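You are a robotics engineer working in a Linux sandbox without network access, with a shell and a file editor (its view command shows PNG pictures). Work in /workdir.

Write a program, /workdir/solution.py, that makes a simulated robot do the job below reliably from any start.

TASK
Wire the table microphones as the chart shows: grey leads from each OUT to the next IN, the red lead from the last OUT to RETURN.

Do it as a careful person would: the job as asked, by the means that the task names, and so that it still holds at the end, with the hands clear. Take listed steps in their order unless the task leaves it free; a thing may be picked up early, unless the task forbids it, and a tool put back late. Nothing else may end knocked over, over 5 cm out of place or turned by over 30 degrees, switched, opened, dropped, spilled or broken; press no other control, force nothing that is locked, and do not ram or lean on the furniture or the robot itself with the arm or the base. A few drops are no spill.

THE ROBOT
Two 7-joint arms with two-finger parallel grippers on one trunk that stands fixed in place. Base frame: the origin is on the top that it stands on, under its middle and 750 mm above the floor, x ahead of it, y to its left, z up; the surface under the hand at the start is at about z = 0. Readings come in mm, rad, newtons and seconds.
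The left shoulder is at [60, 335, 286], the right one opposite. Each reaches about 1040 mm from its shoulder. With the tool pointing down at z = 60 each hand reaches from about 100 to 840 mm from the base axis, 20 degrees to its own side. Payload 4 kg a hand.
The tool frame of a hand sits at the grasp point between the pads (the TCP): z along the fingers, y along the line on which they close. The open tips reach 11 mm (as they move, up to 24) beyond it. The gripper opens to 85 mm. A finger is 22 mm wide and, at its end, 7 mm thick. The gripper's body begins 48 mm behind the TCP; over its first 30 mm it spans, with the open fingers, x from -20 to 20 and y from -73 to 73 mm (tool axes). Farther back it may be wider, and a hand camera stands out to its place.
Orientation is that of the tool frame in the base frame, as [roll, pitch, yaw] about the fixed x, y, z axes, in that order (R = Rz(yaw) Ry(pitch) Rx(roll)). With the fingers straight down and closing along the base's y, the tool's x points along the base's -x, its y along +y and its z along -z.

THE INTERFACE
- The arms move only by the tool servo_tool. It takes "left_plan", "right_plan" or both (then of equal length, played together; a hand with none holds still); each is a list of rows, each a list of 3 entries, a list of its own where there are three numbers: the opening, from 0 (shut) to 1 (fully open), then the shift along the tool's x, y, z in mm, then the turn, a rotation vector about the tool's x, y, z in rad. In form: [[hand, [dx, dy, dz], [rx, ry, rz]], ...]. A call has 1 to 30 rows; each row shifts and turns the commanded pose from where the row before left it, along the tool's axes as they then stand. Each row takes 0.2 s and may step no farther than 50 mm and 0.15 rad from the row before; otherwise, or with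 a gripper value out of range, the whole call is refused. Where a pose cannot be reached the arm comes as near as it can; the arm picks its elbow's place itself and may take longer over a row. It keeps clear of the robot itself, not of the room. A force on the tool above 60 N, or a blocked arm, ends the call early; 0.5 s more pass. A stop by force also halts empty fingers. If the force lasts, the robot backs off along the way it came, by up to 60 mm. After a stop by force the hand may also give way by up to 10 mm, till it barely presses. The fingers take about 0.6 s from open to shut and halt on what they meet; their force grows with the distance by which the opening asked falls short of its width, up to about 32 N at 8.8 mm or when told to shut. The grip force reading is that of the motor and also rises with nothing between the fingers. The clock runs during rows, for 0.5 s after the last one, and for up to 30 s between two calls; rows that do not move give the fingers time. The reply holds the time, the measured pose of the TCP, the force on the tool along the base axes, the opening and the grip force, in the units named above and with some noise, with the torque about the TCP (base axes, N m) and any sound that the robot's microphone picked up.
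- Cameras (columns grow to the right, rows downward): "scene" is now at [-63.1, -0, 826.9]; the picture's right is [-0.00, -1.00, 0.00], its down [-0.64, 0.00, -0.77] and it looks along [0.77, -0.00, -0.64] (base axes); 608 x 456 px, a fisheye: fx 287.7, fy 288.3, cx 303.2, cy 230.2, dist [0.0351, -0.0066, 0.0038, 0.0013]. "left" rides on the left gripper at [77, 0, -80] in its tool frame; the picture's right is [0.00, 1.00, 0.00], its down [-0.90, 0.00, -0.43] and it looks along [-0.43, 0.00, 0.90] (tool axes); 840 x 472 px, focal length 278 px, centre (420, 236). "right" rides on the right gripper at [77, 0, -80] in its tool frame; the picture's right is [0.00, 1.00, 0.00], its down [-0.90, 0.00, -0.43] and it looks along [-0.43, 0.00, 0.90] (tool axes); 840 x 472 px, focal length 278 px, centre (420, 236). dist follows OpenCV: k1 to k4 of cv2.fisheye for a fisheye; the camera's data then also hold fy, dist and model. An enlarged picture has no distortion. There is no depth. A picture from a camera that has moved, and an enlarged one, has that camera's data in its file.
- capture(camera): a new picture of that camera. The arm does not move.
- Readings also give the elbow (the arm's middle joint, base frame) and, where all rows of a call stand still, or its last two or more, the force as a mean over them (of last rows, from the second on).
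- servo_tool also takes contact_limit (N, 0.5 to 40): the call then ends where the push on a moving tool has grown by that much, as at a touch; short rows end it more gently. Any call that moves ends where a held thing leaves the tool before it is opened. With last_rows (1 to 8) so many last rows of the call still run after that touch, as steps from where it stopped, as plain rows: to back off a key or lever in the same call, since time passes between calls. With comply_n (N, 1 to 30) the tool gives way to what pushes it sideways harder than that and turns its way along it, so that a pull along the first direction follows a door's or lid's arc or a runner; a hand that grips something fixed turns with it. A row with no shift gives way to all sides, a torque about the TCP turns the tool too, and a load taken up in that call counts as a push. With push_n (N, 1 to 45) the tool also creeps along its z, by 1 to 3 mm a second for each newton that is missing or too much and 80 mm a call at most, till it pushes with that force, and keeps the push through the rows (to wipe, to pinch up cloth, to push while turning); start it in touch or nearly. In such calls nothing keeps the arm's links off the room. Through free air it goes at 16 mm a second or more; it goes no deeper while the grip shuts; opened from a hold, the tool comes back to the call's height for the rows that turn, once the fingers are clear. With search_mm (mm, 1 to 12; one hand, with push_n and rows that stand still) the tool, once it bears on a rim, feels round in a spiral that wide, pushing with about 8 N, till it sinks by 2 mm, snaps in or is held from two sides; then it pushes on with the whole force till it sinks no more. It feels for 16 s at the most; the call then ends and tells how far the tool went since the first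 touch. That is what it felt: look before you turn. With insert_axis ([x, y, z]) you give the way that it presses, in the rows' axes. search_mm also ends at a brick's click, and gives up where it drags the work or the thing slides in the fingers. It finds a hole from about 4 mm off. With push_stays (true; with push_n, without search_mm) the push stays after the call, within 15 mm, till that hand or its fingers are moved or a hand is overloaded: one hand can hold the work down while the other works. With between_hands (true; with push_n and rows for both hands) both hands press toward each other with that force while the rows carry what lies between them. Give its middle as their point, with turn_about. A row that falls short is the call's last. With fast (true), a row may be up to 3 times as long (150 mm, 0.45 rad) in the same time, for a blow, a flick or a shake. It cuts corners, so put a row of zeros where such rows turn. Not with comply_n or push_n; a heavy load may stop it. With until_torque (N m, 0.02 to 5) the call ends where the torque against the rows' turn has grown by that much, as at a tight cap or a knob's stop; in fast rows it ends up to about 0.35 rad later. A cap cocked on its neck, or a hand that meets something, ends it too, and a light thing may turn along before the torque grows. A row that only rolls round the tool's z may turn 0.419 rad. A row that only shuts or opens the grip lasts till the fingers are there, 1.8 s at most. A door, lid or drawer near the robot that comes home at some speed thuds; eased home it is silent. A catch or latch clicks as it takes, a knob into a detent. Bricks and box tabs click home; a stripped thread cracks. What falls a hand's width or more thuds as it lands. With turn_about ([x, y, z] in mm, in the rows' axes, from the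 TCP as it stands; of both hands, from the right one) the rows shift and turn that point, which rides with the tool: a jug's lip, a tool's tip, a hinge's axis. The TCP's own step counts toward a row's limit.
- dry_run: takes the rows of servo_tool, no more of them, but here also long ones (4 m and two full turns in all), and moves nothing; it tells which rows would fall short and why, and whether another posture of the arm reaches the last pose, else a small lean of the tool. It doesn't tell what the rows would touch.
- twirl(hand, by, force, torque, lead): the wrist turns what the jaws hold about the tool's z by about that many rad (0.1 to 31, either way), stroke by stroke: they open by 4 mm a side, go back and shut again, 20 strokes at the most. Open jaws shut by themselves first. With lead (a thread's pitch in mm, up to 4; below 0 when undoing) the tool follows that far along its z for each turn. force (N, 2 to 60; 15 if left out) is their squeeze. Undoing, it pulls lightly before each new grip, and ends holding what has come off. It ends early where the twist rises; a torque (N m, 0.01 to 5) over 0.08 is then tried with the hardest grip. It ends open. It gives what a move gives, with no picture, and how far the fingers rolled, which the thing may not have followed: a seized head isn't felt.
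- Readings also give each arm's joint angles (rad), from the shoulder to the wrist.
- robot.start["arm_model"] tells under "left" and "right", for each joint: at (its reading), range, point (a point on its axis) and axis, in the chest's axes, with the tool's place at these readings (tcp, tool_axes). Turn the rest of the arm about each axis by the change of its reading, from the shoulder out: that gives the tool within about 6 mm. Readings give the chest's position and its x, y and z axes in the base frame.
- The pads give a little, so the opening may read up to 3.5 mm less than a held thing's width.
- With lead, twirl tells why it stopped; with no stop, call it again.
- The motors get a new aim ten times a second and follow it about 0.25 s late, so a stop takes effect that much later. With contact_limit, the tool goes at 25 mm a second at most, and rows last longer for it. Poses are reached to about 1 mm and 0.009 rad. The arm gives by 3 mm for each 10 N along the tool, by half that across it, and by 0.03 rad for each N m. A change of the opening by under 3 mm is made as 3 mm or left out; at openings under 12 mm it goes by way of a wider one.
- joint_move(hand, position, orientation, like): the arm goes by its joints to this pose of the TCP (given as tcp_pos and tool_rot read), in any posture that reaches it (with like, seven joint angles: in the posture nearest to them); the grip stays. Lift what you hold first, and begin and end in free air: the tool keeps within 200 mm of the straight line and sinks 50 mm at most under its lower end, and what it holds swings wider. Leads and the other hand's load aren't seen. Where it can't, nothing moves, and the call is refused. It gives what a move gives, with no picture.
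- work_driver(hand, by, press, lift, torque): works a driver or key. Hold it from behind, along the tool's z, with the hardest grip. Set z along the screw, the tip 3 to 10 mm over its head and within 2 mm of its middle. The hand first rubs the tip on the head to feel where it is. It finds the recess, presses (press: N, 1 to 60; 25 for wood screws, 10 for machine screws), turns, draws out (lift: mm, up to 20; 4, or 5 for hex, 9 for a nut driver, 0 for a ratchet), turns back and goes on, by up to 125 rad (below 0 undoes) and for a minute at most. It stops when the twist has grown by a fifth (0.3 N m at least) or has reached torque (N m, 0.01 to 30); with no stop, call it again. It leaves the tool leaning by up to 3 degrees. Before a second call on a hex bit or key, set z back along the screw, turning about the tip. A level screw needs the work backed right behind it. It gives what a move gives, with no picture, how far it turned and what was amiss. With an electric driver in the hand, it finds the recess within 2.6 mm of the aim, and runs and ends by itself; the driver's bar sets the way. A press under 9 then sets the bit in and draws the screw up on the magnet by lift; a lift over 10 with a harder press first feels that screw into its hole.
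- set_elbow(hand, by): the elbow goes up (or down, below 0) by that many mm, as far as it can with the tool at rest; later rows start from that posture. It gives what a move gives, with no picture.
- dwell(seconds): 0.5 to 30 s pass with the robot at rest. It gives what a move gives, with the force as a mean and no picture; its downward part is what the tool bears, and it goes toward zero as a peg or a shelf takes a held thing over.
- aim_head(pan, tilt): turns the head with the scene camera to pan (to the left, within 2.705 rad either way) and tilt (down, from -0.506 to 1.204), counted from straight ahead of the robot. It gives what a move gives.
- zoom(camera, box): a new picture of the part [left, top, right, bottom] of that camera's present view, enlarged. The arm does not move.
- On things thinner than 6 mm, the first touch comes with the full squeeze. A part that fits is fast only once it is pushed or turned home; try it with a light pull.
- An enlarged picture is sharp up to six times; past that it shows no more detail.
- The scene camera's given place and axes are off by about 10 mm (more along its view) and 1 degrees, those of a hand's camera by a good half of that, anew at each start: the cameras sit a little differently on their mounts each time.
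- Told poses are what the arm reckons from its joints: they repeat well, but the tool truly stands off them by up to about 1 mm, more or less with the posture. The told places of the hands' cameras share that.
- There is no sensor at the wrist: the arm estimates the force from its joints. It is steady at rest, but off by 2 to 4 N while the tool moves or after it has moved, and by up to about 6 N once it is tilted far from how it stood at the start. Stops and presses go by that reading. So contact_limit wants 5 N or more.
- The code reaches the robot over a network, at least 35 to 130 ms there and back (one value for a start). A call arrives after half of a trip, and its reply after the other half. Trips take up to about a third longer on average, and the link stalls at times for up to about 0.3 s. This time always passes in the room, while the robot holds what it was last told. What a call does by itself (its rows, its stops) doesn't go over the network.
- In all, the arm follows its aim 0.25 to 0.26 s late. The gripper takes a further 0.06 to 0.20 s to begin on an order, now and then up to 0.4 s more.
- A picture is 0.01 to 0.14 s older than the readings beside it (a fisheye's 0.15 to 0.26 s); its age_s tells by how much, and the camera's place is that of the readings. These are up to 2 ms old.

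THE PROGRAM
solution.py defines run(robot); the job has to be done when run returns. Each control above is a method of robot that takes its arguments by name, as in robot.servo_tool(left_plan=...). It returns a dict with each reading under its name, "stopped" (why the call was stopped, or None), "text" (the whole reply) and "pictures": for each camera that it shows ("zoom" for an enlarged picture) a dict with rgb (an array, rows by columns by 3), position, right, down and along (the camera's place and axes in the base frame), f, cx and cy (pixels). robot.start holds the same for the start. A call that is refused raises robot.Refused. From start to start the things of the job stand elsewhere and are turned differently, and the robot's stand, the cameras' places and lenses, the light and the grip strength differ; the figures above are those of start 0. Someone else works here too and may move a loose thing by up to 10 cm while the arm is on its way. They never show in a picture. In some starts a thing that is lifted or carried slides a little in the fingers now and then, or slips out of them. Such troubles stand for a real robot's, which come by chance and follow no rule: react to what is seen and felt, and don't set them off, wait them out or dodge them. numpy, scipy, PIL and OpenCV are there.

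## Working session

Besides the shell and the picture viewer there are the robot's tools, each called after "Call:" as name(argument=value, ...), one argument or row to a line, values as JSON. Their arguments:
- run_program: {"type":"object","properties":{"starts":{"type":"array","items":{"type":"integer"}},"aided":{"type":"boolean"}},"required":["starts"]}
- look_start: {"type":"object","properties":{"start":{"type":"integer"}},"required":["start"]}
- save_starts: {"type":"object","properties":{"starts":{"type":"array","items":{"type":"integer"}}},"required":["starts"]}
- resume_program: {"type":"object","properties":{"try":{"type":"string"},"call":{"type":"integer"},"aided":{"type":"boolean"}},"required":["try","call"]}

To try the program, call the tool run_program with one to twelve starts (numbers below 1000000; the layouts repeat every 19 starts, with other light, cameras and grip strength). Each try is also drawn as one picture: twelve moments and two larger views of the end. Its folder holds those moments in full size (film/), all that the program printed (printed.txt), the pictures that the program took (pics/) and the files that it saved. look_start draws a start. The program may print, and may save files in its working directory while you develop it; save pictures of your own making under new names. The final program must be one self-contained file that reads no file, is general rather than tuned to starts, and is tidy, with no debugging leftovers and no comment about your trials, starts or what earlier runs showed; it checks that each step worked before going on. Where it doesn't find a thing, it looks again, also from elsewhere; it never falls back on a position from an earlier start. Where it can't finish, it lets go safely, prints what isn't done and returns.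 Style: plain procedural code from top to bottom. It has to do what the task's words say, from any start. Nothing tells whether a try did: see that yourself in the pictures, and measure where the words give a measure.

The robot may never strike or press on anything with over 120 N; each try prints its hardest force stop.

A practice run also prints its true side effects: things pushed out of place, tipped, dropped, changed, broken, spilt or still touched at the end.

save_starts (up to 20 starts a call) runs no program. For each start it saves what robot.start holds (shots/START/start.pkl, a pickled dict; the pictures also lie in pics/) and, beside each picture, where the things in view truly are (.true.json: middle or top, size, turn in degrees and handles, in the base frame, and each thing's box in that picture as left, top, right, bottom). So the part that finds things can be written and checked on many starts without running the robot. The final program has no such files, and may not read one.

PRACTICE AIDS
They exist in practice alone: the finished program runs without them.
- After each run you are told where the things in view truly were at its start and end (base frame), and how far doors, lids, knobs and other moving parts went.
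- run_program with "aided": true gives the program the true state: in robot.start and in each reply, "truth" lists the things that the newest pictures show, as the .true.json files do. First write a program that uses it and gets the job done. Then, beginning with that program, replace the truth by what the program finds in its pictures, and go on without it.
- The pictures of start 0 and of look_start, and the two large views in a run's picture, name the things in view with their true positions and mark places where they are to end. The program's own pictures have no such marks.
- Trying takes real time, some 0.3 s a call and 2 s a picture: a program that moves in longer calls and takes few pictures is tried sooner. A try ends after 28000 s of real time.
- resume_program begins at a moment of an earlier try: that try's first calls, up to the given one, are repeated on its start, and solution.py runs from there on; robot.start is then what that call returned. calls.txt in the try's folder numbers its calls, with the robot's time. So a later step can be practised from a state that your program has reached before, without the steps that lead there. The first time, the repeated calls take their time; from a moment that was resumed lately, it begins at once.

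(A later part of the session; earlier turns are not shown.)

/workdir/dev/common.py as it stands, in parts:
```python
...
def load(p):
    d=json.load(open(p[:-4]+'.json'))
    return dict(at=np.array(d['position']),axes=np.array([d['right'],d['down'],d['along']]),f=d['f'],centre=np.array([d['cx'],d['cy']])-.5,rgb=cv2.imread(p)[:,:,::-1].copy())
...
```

View /workdir/runs/061_start415/pics/379_zoom.png

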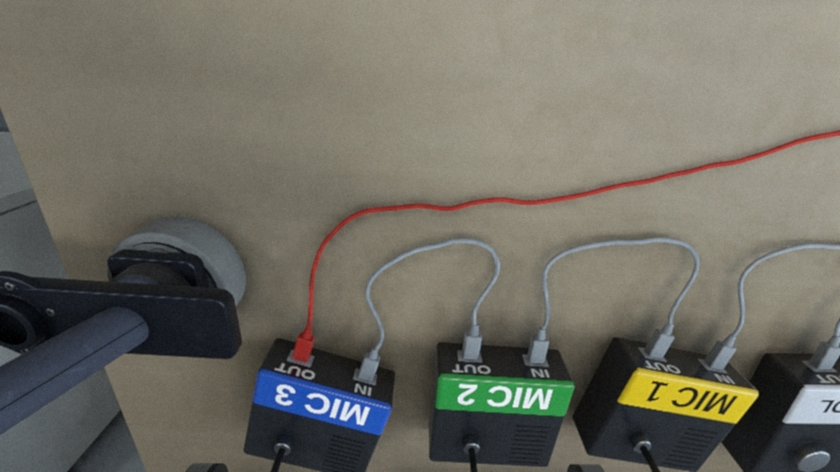

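```bash
cd /workdir && python - <<'E'
import json,glob
for s in (2011,2030):
    for f in sorted(glob.glob(f'shots/{s}/pics/*.true.json')):
        d=json.load(open(f))
        it=d if isinstance(d,list) else d.get('things',d)
        for t in it:
            if 'blue' in str(t.get('name','')): print(s,f[-22:],{k:v for k,v in t.items() if k!='box'})
E
grep -n "MIC 3" runs/060_start2011/log.txt | cut -c1-170 | head -40
```

```text
20:  > fit_box MIC 3 [126.4 -60.74 -1.64]
60:  > fit_box MIC 3 [128 -59.51 -1.64]
68:> serve (MIC 3,IN) 1 0
78:  > fit_box MIC 3 [124 -60.14 -1.64]
84:  > choose_plug (MIC 3,IN) ([295.7 1.18 -1.71],[248.9 -8.35 -1.54],[336 -7.52 -1.54],[462.7 63.65 -0.67],..5)
88:  > plan_insertion (MIC 3,IN) [248.9 -8.35 -1.54] 1.8
99:  > measure_box left MIC 3
101:    > fit_box MIC 3 [123.2 -62.05 -1.64]
107:  > measure_box left MIC 3
109:    > fit_box MIC 3 [122.6 -65.67 -1.64]
123:  > push_home left (MIC 3,IN) 0.25 1.39
219:  > plan_clearing [291.6 -0.31 -1.71] [241.5 19.65 -1.71 341.5 19.73 -1.71 ..] {('MIC 2', 'OUT'), ('MIC 3', 'IN')}
597:> serve (MIC 3,OUT) 1 0
621:  > choose_plug (MIC 3,OUT) ([189.9 155.2 -1.71])
625:  > plan_insertion (MIC 3,OUT) [189.9 155.2 -1.71] 1.8
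627:  > plan_insertion (MIC 3,OUT) [92.71 -20.43 -1.64] 1.8
650:  > make_room (MIC 3,OUT)
660:    > measure_box left MIC 3
662:      > fit_box MIC 3 [131.1 -85.02 -1.81]
666:> serve (MIC 3,OUT) 2 0
686:  > choose_plug (MIC 3,OUT) ([188.2 156.6 -1.86])
690:  > plan_insertion (MIC 3,OUT) [188.2 156.6 -1.86] 1.8
692:  > plan_insertion (MIC 3,OUT) [113.3 -31.16 -1.84] 1.8
702:  > plan_fetching (MIC 3,OUT) [188.2 156.6 -1.86] 1.8
708:    > plan_insertion (MIC 3,OUT) [145.3 1.43 -1.84] 1.8
737:> serve (MIC 3,OUT) 3 0
757:  > choose_plug (MIC 3,OUT) ([141.3 -13.46 -1.86])
761:  > plan_insertion (MIC 3,OUT) [141.3 -13.46 -1.86] 4.6
772:  > measure_box left MIC 3
774:    > fit_box MIC 3 [133.5 -81.46 -1.84]
780:  > measure_box left MIC 3
782:    > fit_box MIC 3 [134 -81.78 -1.84]
798:  > push_home left (MIC 3,OUT) 0.25 4.89
```

View /workdir/runs/061_start415/pics/376_zoom.png

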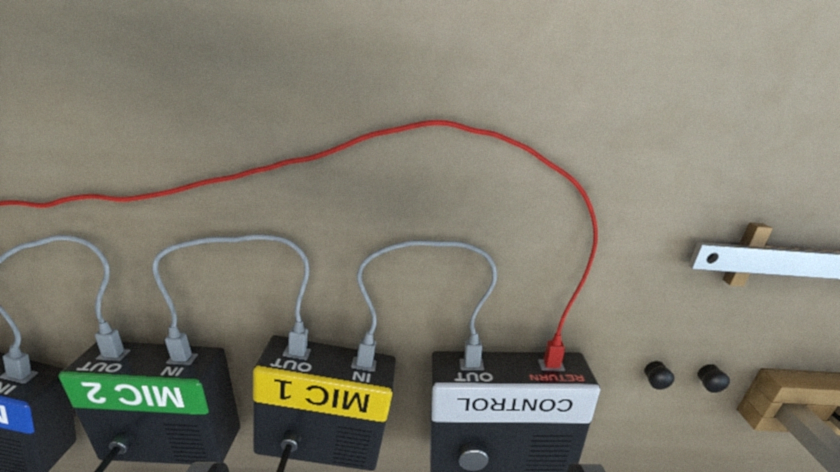

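```bash
cd /workdir && sed -n 900,1446p solution.py
```

```text
        if mount:
            rig['mount'][hand] = mount
            return
    raise Miss(f'the {hand} camera did not make out its fingers')


def review_box(rig, view, name, in_doubt):
    """Bring a box's pose up to date, and see whether the plugs that snapped into it are still there."""
    pose, plugged = rig['boxes'][name], [each for each in rig['snapped'] if each[0] == name]
    found = find_box(view, name, pose)
    if found is None:
        return
    for socket in plugged:
        seated = is_seated(view, colour_of(socket), beyond(found, -BODY[0], socket_side(socket)))
        if seated is not None:
            rig['seated'] = rig['seated'] | {socket} if seated else rig['seated'] - {socket}
    filled, moved = len(rig['seated'].intersection(plugged)), np.linalg.norm(found[:2] - pose[:2]) > 12
    if filled < 2 and (in_doubt or moved or not filled):
        fitted = fit_box(view, name, found)
        rig['boxes'][name] = pose if fitted is None else fitted
    elif moved:
        rig['boxes'][name] = found


def survey(rig, socket, viewpoint):
    """Look from above at the table before a socket; gives a map of it and the view."""
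    row = row_of(rig)
    ends = [socket] if colour_of(socket) == 'red' else [socket, partner_of(socket)]
    aside = np.clip(np.mean([along_row(rig, seat_of(rig, end)) for end in ends]), -190, 190)
    back, shift = VIEWPOINTS[viewpoint % len(VIEWPOINTS)]
    middle = np.array([-115.0 - back, np.clip(aside + shift, -230, 230), 0.0])
    camera = to_world(row, middle + [min(back, 60) - 135, 0, 400])
    stance = stance_with(CAMERA_AT, camera, row[2], 0.15 - min(back, 60) / 400)
    *spare, hand = hands_for(rig, stance)
    for each in (*spare, hand):
        calibrate(rig, each)
    park(rig, other(hand))
    homeward = direction(row[2] + np.pi / 2) * (along_row(rig, parking(rig, hand)) - middle[1])
    for share in (0.0, 0.1, 0.25, 0.45):
        way = route(rig, hand, [shifted(stance, share * homeward)])
        if way:
            break
        park(rig, hand)
    travel(rig, hand, way, 1.0, rest=2)
    view = look(rig, hand, to_world(row, middle), 760)
    if spare:
        park(rig, hand)
    for name in BOXES:
        if abs(along_row(rig, rig['boxes'][name]) - middle[1]) < 280 and not back:
            review_box(rig, view, name, viewpoint > 0)
    return map_table(view, rig['boxes'], beyond(row, middle[0] - 200, middle[1] - 350), 420, 700), view


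def loose_plugs(rig, colour, table, view):
    taken = [on_level(view, project(view, to_world(seat_of(rig, each), [-5, 0, SOCKET_HEIGHT])), LYING_HEIGHT)
             for each in rig['seated']]
    return [plug for plug in find_plugs(table, colour, ALL_ROUND)
            if all(np.linalg.norm(plug[:2] - place[:2]) > 16 for place in taken)]


def spare_link(table, plug, others):
    """How unlikely it is that a grey plug is joined to any of the others."""
    steps = follow_cable(table, 'grey', boot_of(plug), GREY_CABLE + 30)
    return min([link_cost(steps, each) for each in others] + [50.0])


def choose_plug(rig, socket, plugs, table, view):
    """The loose plug that belongs in this socket, the run of its cable, and whether the choice is beyond doubt.

    The plug is None where the run is seen but not the plug at its end. Gives None where neither is seen.
    """
    colour, partner = colour_of(socket), partner_of(socket)
    plugs, lead = list(plugs), np.inf
    if colour == 'red':
        plugs.sort(key=lambda plug: np.linalg.norm(plug[:2] - seat_of(rig, socket)[:2]))
    elif partner not in rig['seated']:
        plugs.sort(key=lambda plug: np.sign(socket_side(socket)) * along_row(rig, plug))
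    else:
        boot = boot_of(seat_of(rig, partner))
        boot[:2] = on_level(view, project(view, np.r_[boot[:2], SOCKET_HEIGHT]), LYING_HEIGHT)[:2]
        steps = follow_cable(table, colour, boot, GREY_CABLE + 30)
        plugs.sort(key=lambda plug: link_cost(steps, plug))
        costs = [link_cost(steps, plug) for plug in plugs] + [np.inf, np.inf]
        count = int(GREY_CABLE / CABLE_STEP) - 8
        if costs[0] > steps[count - 1][1][0] + 25 or costs[0] > 60:
            if steps[count - 1][1][0] > 35:
                return None
            return None, cable_run(steps, count)[::-1] + [0, 0, np.pi], False
        lead = costs[1] - costs[0]
        if lead < 15:
            lead += spare_link(table, plugs[0], plugs[2:]) - spare_link(table, plugs[1], plugs[2:])
            plugs[0] = plugs[0 if lead > 0 else 1]
    if not plugs:
        return None
    return plugs[0], cable_of(table, colour, plugs[0], 260 if colour == 'red' else 140), abs(lead) > 8


def search(rig, socket, first):
    """Look from one viewpoint after another for a socket's lead; gives the map, the loose plugs and the choice."""
    for viewpoint in range(first, first + len(VIEWPOINTS)):
        table, view = survey(rig, socket, viewpoint)
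        if socket != next_socket(rig):
            raise Miss('a plug has come out of its socket')
        loose = {colour: loose_plugs(rig, colour, table, view) for colour in ('grey', 'red')}
        choice = choose_plug(rig, socket, loose[colour_of(socket)], table, view)
        if choice:
            return table, loose, choice
    raise Miss('the lead was not found')


# ---------------------------------------------------------------- planning

def grasp_stance(plug, lean, height):
    """The stance whose finger tips hold a plug at this pose, their lowest corner at this height."""
    tips = to_world(plug, [4 * lean - 7, 0, height + 11 * abs(np.sin(lean))])
    return stance_with([0, 0, SHUT_TIP - 0.3], tips, plug[2], lean)


def grip_height(table, plug):
    """How high the finger tips stay at a plug: just over the table, or over a cable that lies beside it."""
    return 4.6 if beside(table, 'taken', plug, 12, 21) > 0.04 else 1.8


def socket_stance(rig, socket, gap, lean, height):
    return grasp_stance(seat_of(rig, socket, gap), lean, height + SOCKET_HEIGHT - BODY[2])


def viewing_stance(rig, socket, lean):
    """Where the camera sees both sockets of the box between the open fingers."""
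    return grasp_stance(beyond(rig['boxes'][socket[0]], -50), lean, 55.0)


def carrying(rig, socket, plug, lean, height):
    """The way of a held plug from the table to a little before its socket."""
    down, front = grasp_stance(plug, lean, height), socket_stance(rig, socket, FRONT_GAP, lean, height)
    return [down, shifted(down, UP * 48), shifted(front, UP * 24), front]


def insertion_works(rig, socket, plug, height):
    """Each hand and lean with room for the whole work on a plug, and the stances of that work."""
    balls = box_balls(rig)
    hands = hands_for(rig, beyond(rig['boxes'][socket[0]], 0, 8 * socket_side(socket)))
    for hand, lean in itertools.product(hands, (0.25, 0.1, 0.4, 0.0, 0.55, 0.7)):
        carry = carrying(rig, socket, plug, lean, height)
        work = chained(viewing_stance(rig, socket, lean),
                       [shifted(carry[0], UP * HOVER), *carry, socket_stance(rig, socket, -4.0, lean, height)])
        if in_span(rig, hand, work) and clearance(balls, between(work[1:-1], 10.0, 0.1)) > 5:
            yield hand, lean, work


def bracing(rig, hand, stance):
    """A hand that presses down also pushes away from its shoulder; with this shift it leans against the plug's push."""
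    inward = direction(row_of(rig)[2])
    return -inward * max(3 + 8 * direction(arm_bearing(rig, hand, stance)) @ inward, 0.0)


def holding_stances(rig, hand, socket, work):
    """Stances in which a hand's shut fingers bear on the socket's box, clear of the other's work; the best first."""
    box = rig['boxes'][socket[0]]
    balls = np.concatenate([box_balls(rig, solid=False), hand_balls(work[0]), hand_balls(work[-1])])
    tilts = ((0.0, 0.0), (0.2, 0.0), (0.35, 0.0), (0.0, 0.25), (0.0, -0.25))
    ranked = []
    for turn in np.arange(0, 2 * np.pi, np.pi / 4):
        scored = []
        for depth, side, (lean, roll) in itertools.product(range(20, 96, 15), range(-54, 55, 18), tilts):
            tips = to_world(box, [depth, side, BOX_TOP + 11 * np.sin(lean) + 7 * abs(np.sin(roll))])
            stance = stance_with([0, 0, SHUT_TIP], tips, box[2] + turn, lean, roll)
            foot = to_own(box, tips + BOX_TOP * tool_axes(stance)[:, 2])
            if 15 < foot[0] < 100 and abs(foot[1]) < 56 and in_span(rig, hand, [stance]):
                strain = max(abs(winding_at(rig, hand, stance) - np.pi) - 2.2, 0.55 - wrist_bend(rig, hand, stance), 0)
                room = clearance(balls, [stance, shifted(stance, UP * 25)]) if strain < 0.3 else 0.0
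                if room > 6:
                    scored.append((abs(side - socket_side(socket)) / 8 + 10 * (lean + abs(roll)) + 30 * strain
                                   - min(room, 12), stance))
        ranked += sorted(scored, key=lambda each: each[0])[:1]
    return [stance for _, stance in sorted(ranked, key=lambda each: each[0])
            if clearance(hand_balls(stance), between(work, 15.0, 0.1)) > 5]


def plan_insertion(rig, socket, plug, height):
    """How one hand gets this plug home while the other holds the box, or None."""
    for hand, lean, work in insertion_works(rig, socket, plug, height):
        way = route(rig, hand, work)
        for hold in holding_stances(rig, other(hand), socket, work) if way else ():
            manner = socket, hand, lean, round(hold[3] - rig['boxes'][socket[0]][2], 1)
            hold_way = manner not in rig['barred'] and route(rig, other(hand), [shifted(hold, UP * 25), hold], way)
            pressed = bracing(rig, other(hand), hold) - UP * 25
            if hold_way and reachable(rig, (hand, way), (other(hand), [*hold_way, shifted(hold_way[-1], pressed)]),
                                      (hand, chained(way[-1], work[1:]))):
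                return {'hand': hand, 'lean': lean, 'height': height, 'way': way, 'hover': work[1],
                        'hold': hold, 'hold way': hold_way, 'manner': manner}
    return None


def plan_shift(rig, start, goal, height, lift, turns):
    """How a hand takes a plug or a cable at one pose and lays it down at another, or None."""
    balls = box_balls(rig)
    for lean, turn, hand in itertools.product((0.1, -0.15, 0.4, -0.4, 0.65), turns, hands_for(rig, start)):
        first, last = [grasp_stance(pose + [0, 0, turn], lean, height) for pose in (start, goal)]
        work = chained(shifted(first, UP * HOVER), [first, shifted(first, UP * lift), shifted(last, UP * lift),
                                                    last, shifted(last, UP * HOVER)])
        if in_span(rig, hand, work) and clearance(balls, between(work, 10.0, 0.1)) > 5:
            way = route(rig, hand, work)
            if way:
                return {'hand': hand, 'lean': lean, 'height': height, 'way': way, 'work': work}
    return None


def has_slack(rig, socket, place, behind):
    """Whether the point of this socket's cable that is so far behind its plug can be brought to a place."""
    partner = partner_of(socket)
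    return (colour_of(socket) == 'red' or partner not in rig['seated']
            or np.linalg.norm((place - boot_of(seat_of(rig, partner)))[:2]) < GREY_CABLE - behind - 40)


def plan_fetching(rig, socket, table, plug, height):
    """How a hand lays the plug at a place from which, give or take a little, it can be taken and pushed in, or None."""
    seat, inner = seat_of(rig, socket), -np.sign(socket_side(socket))
    places = [beyond(seat, -gap, inner * aside) for gap in (55, 40, 85, 120) for aside in (22, 0, -25)]
    places += [beyond(seat, -gap, inner * aside) for aside in (80, 140) for gap in (110, 160)]
    for place in sorted(places, key=lambda place: beside(table, 'taken', place, 0, 22) > 0.05):
        plan = has_slack(rig, socket, boot_of(place), 0) and plan_shift(rig, plug, place, height, 48.0, (0.0,))
        if plan and plan_insertion(rig, socket, beyond(place, -15), 1.8):
            return plan
    return None


def lies_before(rig, socket, plug):
    """Whether a loose plug would end up under the plug in this socket."""
    ahead, aside, _ = to_own(seat_of(rig, socket), plug * [1, 1, 0])
    return -60 < ahead < 13 and abs(aside) < 22


def plan_clearing(rig, table, plug, places, sockets):
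    """How a hand lays a plug on the first of these places that is bare and not before the sockets, or None."""
    for place in places:
        if beside(table, 'taken', place, 0, 22) < 0.05 and not any(lies_before(rig, each, place) for each in sockets):
            plan = plan_shift(rig, plug, place, grip_height(table, plug), 48.0, (0.0,))
            if plan:
                return plan
    return None


def plan_pull(rig, socket, table, run, lengths):
    """How a hand takes the cable as near its plug as it can and draws it back along itself, or None."""
    for index, length in itertools.product(range(7, len(run) - 4, 6), lengths):
        spot = np.r_[run[index, :2], bearing(run[index - 3] - run[index + 3])]
        goal = beyond(spot, -length)
        if beside(table, 'taken', spot, 5, 15) > 0.05 or beside(table, 'bulky', spot, 15, 24) > 0.03:
            continue
        plan = has_slack(rig, socket, goal, index * CABLE_STEP) and plan_shift(rig, spot, goal, 0.3, 5.0, (0.0, np.pi))
        if plan:
            return plan
    return None


# ---------------------------------------------------------------- handling

def hold_down(rig, hand, stance):
    move(rig, hand, [shifted(stance, UP * 6), shifted(stance, -UP * 8)], step=3.5, contact_limit=6)
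    if abs(stance_of(rig, hand)[2] - stance[2]) > 4:
        raise Miss('the holding hand did not meet the top of the box')
    press(rig, hand, HOLD_FORCE, bracing(rig, hand, stance), push_stays=True)
    if reading(rig, hand, 'contact_force')[2] < HOLD_FORCE / 2:
        raise Miss('the holding hand does not press on the box')


def measure_box(rig, hand, name):
    view = look(rig, hand, to_world(rig['boxes'][name], [0, 0, SOCKET_HEIGHT]), 170)
    pose = fit_box(view, name, rig['boxes'][name])
    if pose is None:
        raise Miss(f'the sockets of {name} are not where they were')
    rig['boxes'][name] = pose


def shut_on(rig, hand, stance):
    """Go down to a stance at the table and shut the fingers; gives the width of what they hold."""
    move(rig, hand, [shifted(stance, UP * 18)], step=25.0)
    move(rig, hand, [stance], step=5.0, rest=1, contact_limit=8)
    short = stance_of(rig, hand)[2] - stance[2]
    if short > 3.0:
        raise Miss('the fingers met something on the way down')
    settle(rig, hand, shifted(stance, UP * short))
    set_fingers(rig, hand, 0.0)
    return reading(rig, hand, 'grip_width')


def pick_plug(rig, colour, plug, plan):
    """Look at the plug under the hand and shut the fingers on it; gives its pose and the height of the tips."""
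    hand, lean, height = plan['hand'], plan['lean'], plan['height']
    view = look(rig, hand, to_world(plug, [-15, 0, LYING_HEIGHT]), 260)
    table = map_table(view, rig['boxes'], beyond(plug, -90, -60), 150, 120)
    near = [each for each in find_plugs(table, colour, np.arange(-0.4, 0.41, 0.04))
            if np.linalg.norm(each[:2] - plug[:2]) < 15 and abs(wrap(each[2] - plug[2])) < 0.5]
    if not near:
        raise Miss('the plug is not where it was')
    plug = beyond(near[0], -3)
    down = grasp_stance(plug, lean, height)
    rig['snagged'] = True
    if is_covered(table, colour, near[0]):
        raise Miss('another lead lies over the plug')
    if not 14.0 < shut_on(rig, hand, down) < 16.5:
        raise Miss('the fingers did not shut on the flanks of the plug')
    rig['snagged'] = False
    return plug, height + stance_of(rig, hand)[2] - down[2]


def check_grip(rig, hand):
    if reading(rig, hand, 'grip_width') < 14:
        raise Miss('the plug slipped out of the fingers')


def has_snapped(rig):
    return 'snap' in str(rig['reply'].get('heard'))


def carry(rig, hand, stances):
    arrived = move(rig, hand, stances, step=15.0, rest=2)
    check_grip(rig, hand)
    if not arrived:
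        raise Miss('the plug was held up on its way')


def push_home(rig, hand, socket, lean, height):
    """Ease the held plug's tip into the socket, feeling for the hole if it meets the rim; then push till it snaps in.

    A plug that sits askew in the fingers wedges half way, and lifts the hand if it is nose down.
    The hand then tips about the socket's mouth, and keeps on that way while the plug gets farther.
    Only a plug that is well in is pushed firmly, and none once the box has begun to slide.
    """
    near, home = [socket_stance(rig, socket, gap, lean, height) for gap in (TIP_END - BODY[0] + 5, 0.0)]
    inward, mouth = direction(home[3]), to_world(seat_of(rig, socket), [BODY[0], 0, SOCKET_HEIGHT])
    body_front = (mouth - home[:3]) @ tool_axes(home)
    balls = np.r_[box_balls(rig), hand_balls(stance_of(rig, other(hand)))]

    def gap_at(stance):
        return (mouth - stance[:3] - tool_axes(stance) @ body_front) @ inward

    glide(rig, hand, near)
    level = stance_of(rig, hand)[2]
    move(rig, hand, [home], step=1.6, rest=1, contact_limit=12)
    if gap_at(stance_of(rig, hand)) > 9:
        glide(rig, hand, near)
        press(rig, hand, 10, np.zeros(3), search_mm=3, insert_axis=(inward @ tool_axes(near)).tolist())
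        level = stance_of(rig, hand)[2]
    short, tip = gap_at(stance_of(rig, hand)), 0.0
    for count in range(6):
        start, before, firmly = stance_of(rig, hand), short, count > 3 or count > 0 and short <= 1.5
        if has_snapped(rig) or not -4 < short < (6 if firmly else 10):
            break
        stroke = short + (26 if firmly else 21) + ARM_GIVE * min(reading(rig, hand, 'contact_force') @ inward, 0.0)
        move(rig, hand, [shifted(start, max(stroke, 3.0) * inward)], step=1.6, contact_limit=30 if firmly else 20)
        if has_snapped(rig) or firmly and short <= 1.5:
            break
        check_grip(rig, hand)
        here = stance_of(rig, hand)
        short = gap_at(here)
        tip = np.copysign(0.09, tip * (before - short - 0.5) if tip else here[2] - level)
        tipped = stance_with((mouth - here[:3]) @ tool_axes(here), mouth, here[3], here[4] + tip, here[5])
        if short > 1.5 and tipped[4] < 0.9 and clearance(balls, [tipped]) > 1:
            move(rig, hand, [tipped], rest=1)
    if not has_snapped(rig):
        raise Miss('the plug did not snap in')


def plug_in(rig, socket, plug, plan):
    """Hold the box down, take the plug and push it home. A manner in which the arms get stuck stays barred."""
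    hand, lean = plan['hand'], plan['lean']
    rig['barred'].add(plan['manner'])
    travel(rig, hand, plan['way'], 1.0, rest=3)
    measure_box(rig, hand, socket[0])
    travel(rig, other(hand), plan['hold way'], 0.0)
    hold_down(rig, other(hand), plan['hold'])
    measure_box(rig, hand, socket[0])
    travel(rig, hand, chained(stance_of(rig, hand), [plan['hover']]), 0.3, rest=3)
    rig['barred'].remove(plan['manner'])
    plug, height = pick_plug(rig, colour_of(socket), plug, plan)
    rig['lay down'] = hand, [socket_stance(rig, socket, FRONT_GAP + 5, lean, height), grasp_stance(plug, lean, height)]
    carry(rig, hand, carrying(rig, socket, plug, lean, height)[1:])
    push_home(rig, hand, socket, lean, height)
    rig['lay down'] = None
    rig['snapped'].add(socket)
    rig['seated'].add(socket)


def shift_plug(rig, colour, plug, plan):
    hand = plan['hand']
    travel(rig, hand, plan['way'], 0.3, rest=3)
    pick_plug(rig, colour, plug, plan)
    carry(rig, hand, [shifted(stance_of(rig, hand), UP * 48), plan['work'][3], shifted(plan['work'][4], UP * 12)])
    move(rig, hand, [plan['work'][4]], step=5.0, contact_limit=6)


def pull_cable(rig, plan):
    hand, work = plan['hand'], plan['work']
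    travel(rig, hand, plan['way'], 0.25)
    if not 1.0 < shut_on(rig, hand, work[1]) < 11.0:
        raise Miss('the fingers did not get the cable')
    move(rig, hand, work[2:4], step=10.0, contact_limit=5)


def make_room(rig, socket):
    """Ease a box round a little where one of its sockets lies too close to the robot's post for a hand."""
    name, box = socket[0], rig['boxes'][socket[0]]
    hand, inner = hands_for(rig, box)[0], -np.sign(socket_side(socket))
    stroke = (28.0, 14.0, 0.0)[rig['eased'][name]]
    work = [stance_with([-11, 0, SHUT_TIP], to_world(box, [depth, inner * side, height]), box[2], 0.2)
            for depth, side, height in ((-10, 50, 90), (-10, 50, 46), (0, 50, 46), (stroke, 50 + stroke / 3, 46),
                                        (stroke - 12, 50 + stroke / 3, 46), (stroke - 12, 50 + stroke / 3, 90))]
    way = route(rig, hand, work) if stroke else None
    travel(rig, hand, way, 0.0)
    rig['eased'][name] += 1
    if not move(rig, hand, work[1:2], step=8.0, contact_limit=8) or not move(rig, hand, work[2:4], step=3.0,
                                                                             contact_limit=25):
        raise Miss(f'{name} did not give way')
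    move(rig, hand, work[4:], step=15.0)
    rig['boxes'][name] = beyond(box, 0.67 * stroke, 0.35 * inner * stroke) - [0, 0, inner * stroke / 165]
    travel(rig, hand, chained(stance_of(rig, hand), [viewing_stance(rig, socket, 0.2)]), 1.0, rest=3)
    measure_box(rig, hand, name)


def clear_away(rig):
    """Lay down a plug that is still held, and lift both hands off the work."""
    if rig['lay down']:
        hand, (out, down) = rig['lay down']
        rig['lay down'] = None
        if reading(rig, hand, 'grip_width') > 10:
            move(rig, hand, [out], step=6.0)
            move(rig, hand, [shifted(out, UP * 24), shifted(down, UP * 48), shifted(down, UP * 12)], step=15.0)
            move(rig, hand, [down], step=5.0, contact_limit=6)
    for hand in HANDS:
        now = stance_of(rig, hand)
        if now[2] < 70:
            set_fingers(rig, hand, 0.32)
            move(rig, hand, [shifted(now, UP * 55 - 10 * direction(now[3]))], step=15.0)
    for hand in HANDS:
        now = stance_of(rig, hand)
        if clearance(box_balls(rig), [now]) < 6:
            move(rig, hand, [shifted(now, UP * 32 - bracing(rig, hand, now))], step=12.0)


# ---------------------------------------------------------------- the job

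def next_socket(rig):
    return next((socket for socket in rig['order'] if socket not in rig['seated']), None)


def sort_out(rig, go, viewpoint):
    """Lift a grey lead off another that it crosses, or else settle the order: the grey leads, then the red one.

    The grey ones are begun from the end where a lead lies on top. If none does, they are begun from the end that
    they must go to, so that no loose plug ends up under a seated one.
    """
    table, _ = survey(rig, SOCKETS[2], viewpoint)
    plugs = find_plugs(table, 'grey', ALL_ROUND)
    if not plugs:
        raise Miss('no grey plug is in sight')
    offset = (np.mean([along_row(rig, plug) for plug in plugs])
              - np.mean([along_row(rig, seat_of(rig, socket)) for socket in SOCKETS[:6]]))
    backward, pair = offset > 20, crossed_pair(table, plugs)
    if pair:
        (upper, lower), middles, can_undo = pair
        aside = -45 * np.sign(to_own(lower, upper * [1, 1, 0])[1])
        places = [beyond(lower, -back, aside) for back in (10, 35, 55)]
        plan = can_undo and go < 4 and plan_clearing(rig, table, upper, places, SOCKETS)
        if plan:
            return shift_plug(rig, 'grey', upper, plan)
        backward = along_row(rig, middles[0]) < along_row(rig, middles[1])
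    rig['order'] = (SOCKETS[5::-1] if backward else SOCKETS[:6]) + SOCKETS[6:]


def serve(rig, socket, go, viewpoint):
    """One go at a socket: plug in the lead that belongs there, or take a step toward that."""
    colour = colour_of(socket)
    table, loose, (plug, run, certain) = search(rig, socket, viewpoint)
    snagged, rig['snagged'] = rig['snagged'], False
    if plug is None or snagged or is_covered(table, colour, plug) or beside(table, 'bulky', plug, 15, 22) > 0.1:
        plan = plan_pull(rig, socket, table, run, (55, 35))
        if plan:
            return pull_cable(rig, plan)
    if plug is None:
        raise Miss('the plug is hidden and its cable out of reach')

    for its_colour, stray in [(each, stray) for each in loose for stray in loose[each] if stray is not plug]:
        spots = to_world(np.r_[stray[:2], seat_of(rig, socket)[2]], corners(SET_BACK[its_colour], (-50, 50), [0]))
        plan = (go < 4 and lies_before(rig, socket, stray)
                and plan_clearing(rig, table, stray, spots + [0, 0, stray[2]], rig['seated'] | {socket}))
        if plan:
            return shift_plug(rig, its_colour, stray, plan)

    height = grip_height(table, plug)
    rig['doubts'] = 0 if certain else rig['doubts'] + 1
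    plan = rig['doubts'] not in (1, 2) and plan_insertion(rig, socket, plug, height)
    if plan:
        return plug_in(rig, socket, plug, plan)
    rig['barred'].clear()
    front = seat_of(rig, socket, FRONT_GAP)
    if np.linalg.norm(front[:2]) < 140 and not plan_insertion(rig, socket, front, height):
        return make_room(rig, socket)
    plan = plan_fetching(rig, socket, table, plug, height)
    if plan:
        return shift_plug(rig, colour, plug, plan)
    plan = plan_pull(rig, socket, table, run, (100, 55, 35))
    if plan:
        return pull_cable(rig, plan)
    raise Miss('the lead lies where no hand can take it')


def wire(rig):
    """Serve the sockets one by one, till a last look along the row finds every plug in."""
    goes, misses = dict.fromkeys((*SOCKETS, None), 0), 0
    while goes[next_socket(rig)] < 22:
        socket = next_socket(rig)
        goes[socket] += 1
        try:
            clear_away(rig)
            for hand in HANDS:
                unflip(rig, hand)
            if not rig['order']:
                sort_out(rig, goes[socket], misses)
            elif socket:
                serve(rig, socket, goes[socket], misses)
            else:
                survey(rig, SOCKETS[0], 0)
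                survey(rig, SOCKETS[5], 0)
                if next_socket(rig) is None:
                    return
            misses = 0
        except (Miss, rig['robot'].Refused) as miss:
            print(*(socket or ['Looking round']), '-', miss)
            misses += 1


def run(robot):
    rig = {'robot': robot, 'reply': robot.start, 'opening': dict.fromkeys(HANDS, 1.0), 'mount': {}, 'boxes': {},
           'order': (), 'snapped': set(), 'seated': set(), 'lay down': None, 'snagged': False, 'doubts': 0,
           'way back': dict.fromkeys(HANDS, ()), 'barred': set(), 'eased': dict.fromkeys(BOXES, 0)}
    try:
        rig['boxes'] = locate_row(rig)
        wire(rig)
        clear_away(rig)
        for hand in HANDS:
            park(rig, hand)
    except (Miss, robot.Refused) as miss:
        print('Stopped -', miss)
    left = [' '.join(socket) for socket in SOCKETS if socket not in rig['seated']]
    print('Not plugged in: ' + ', '.join(left) if left else 'All eight plugs are in.')
```

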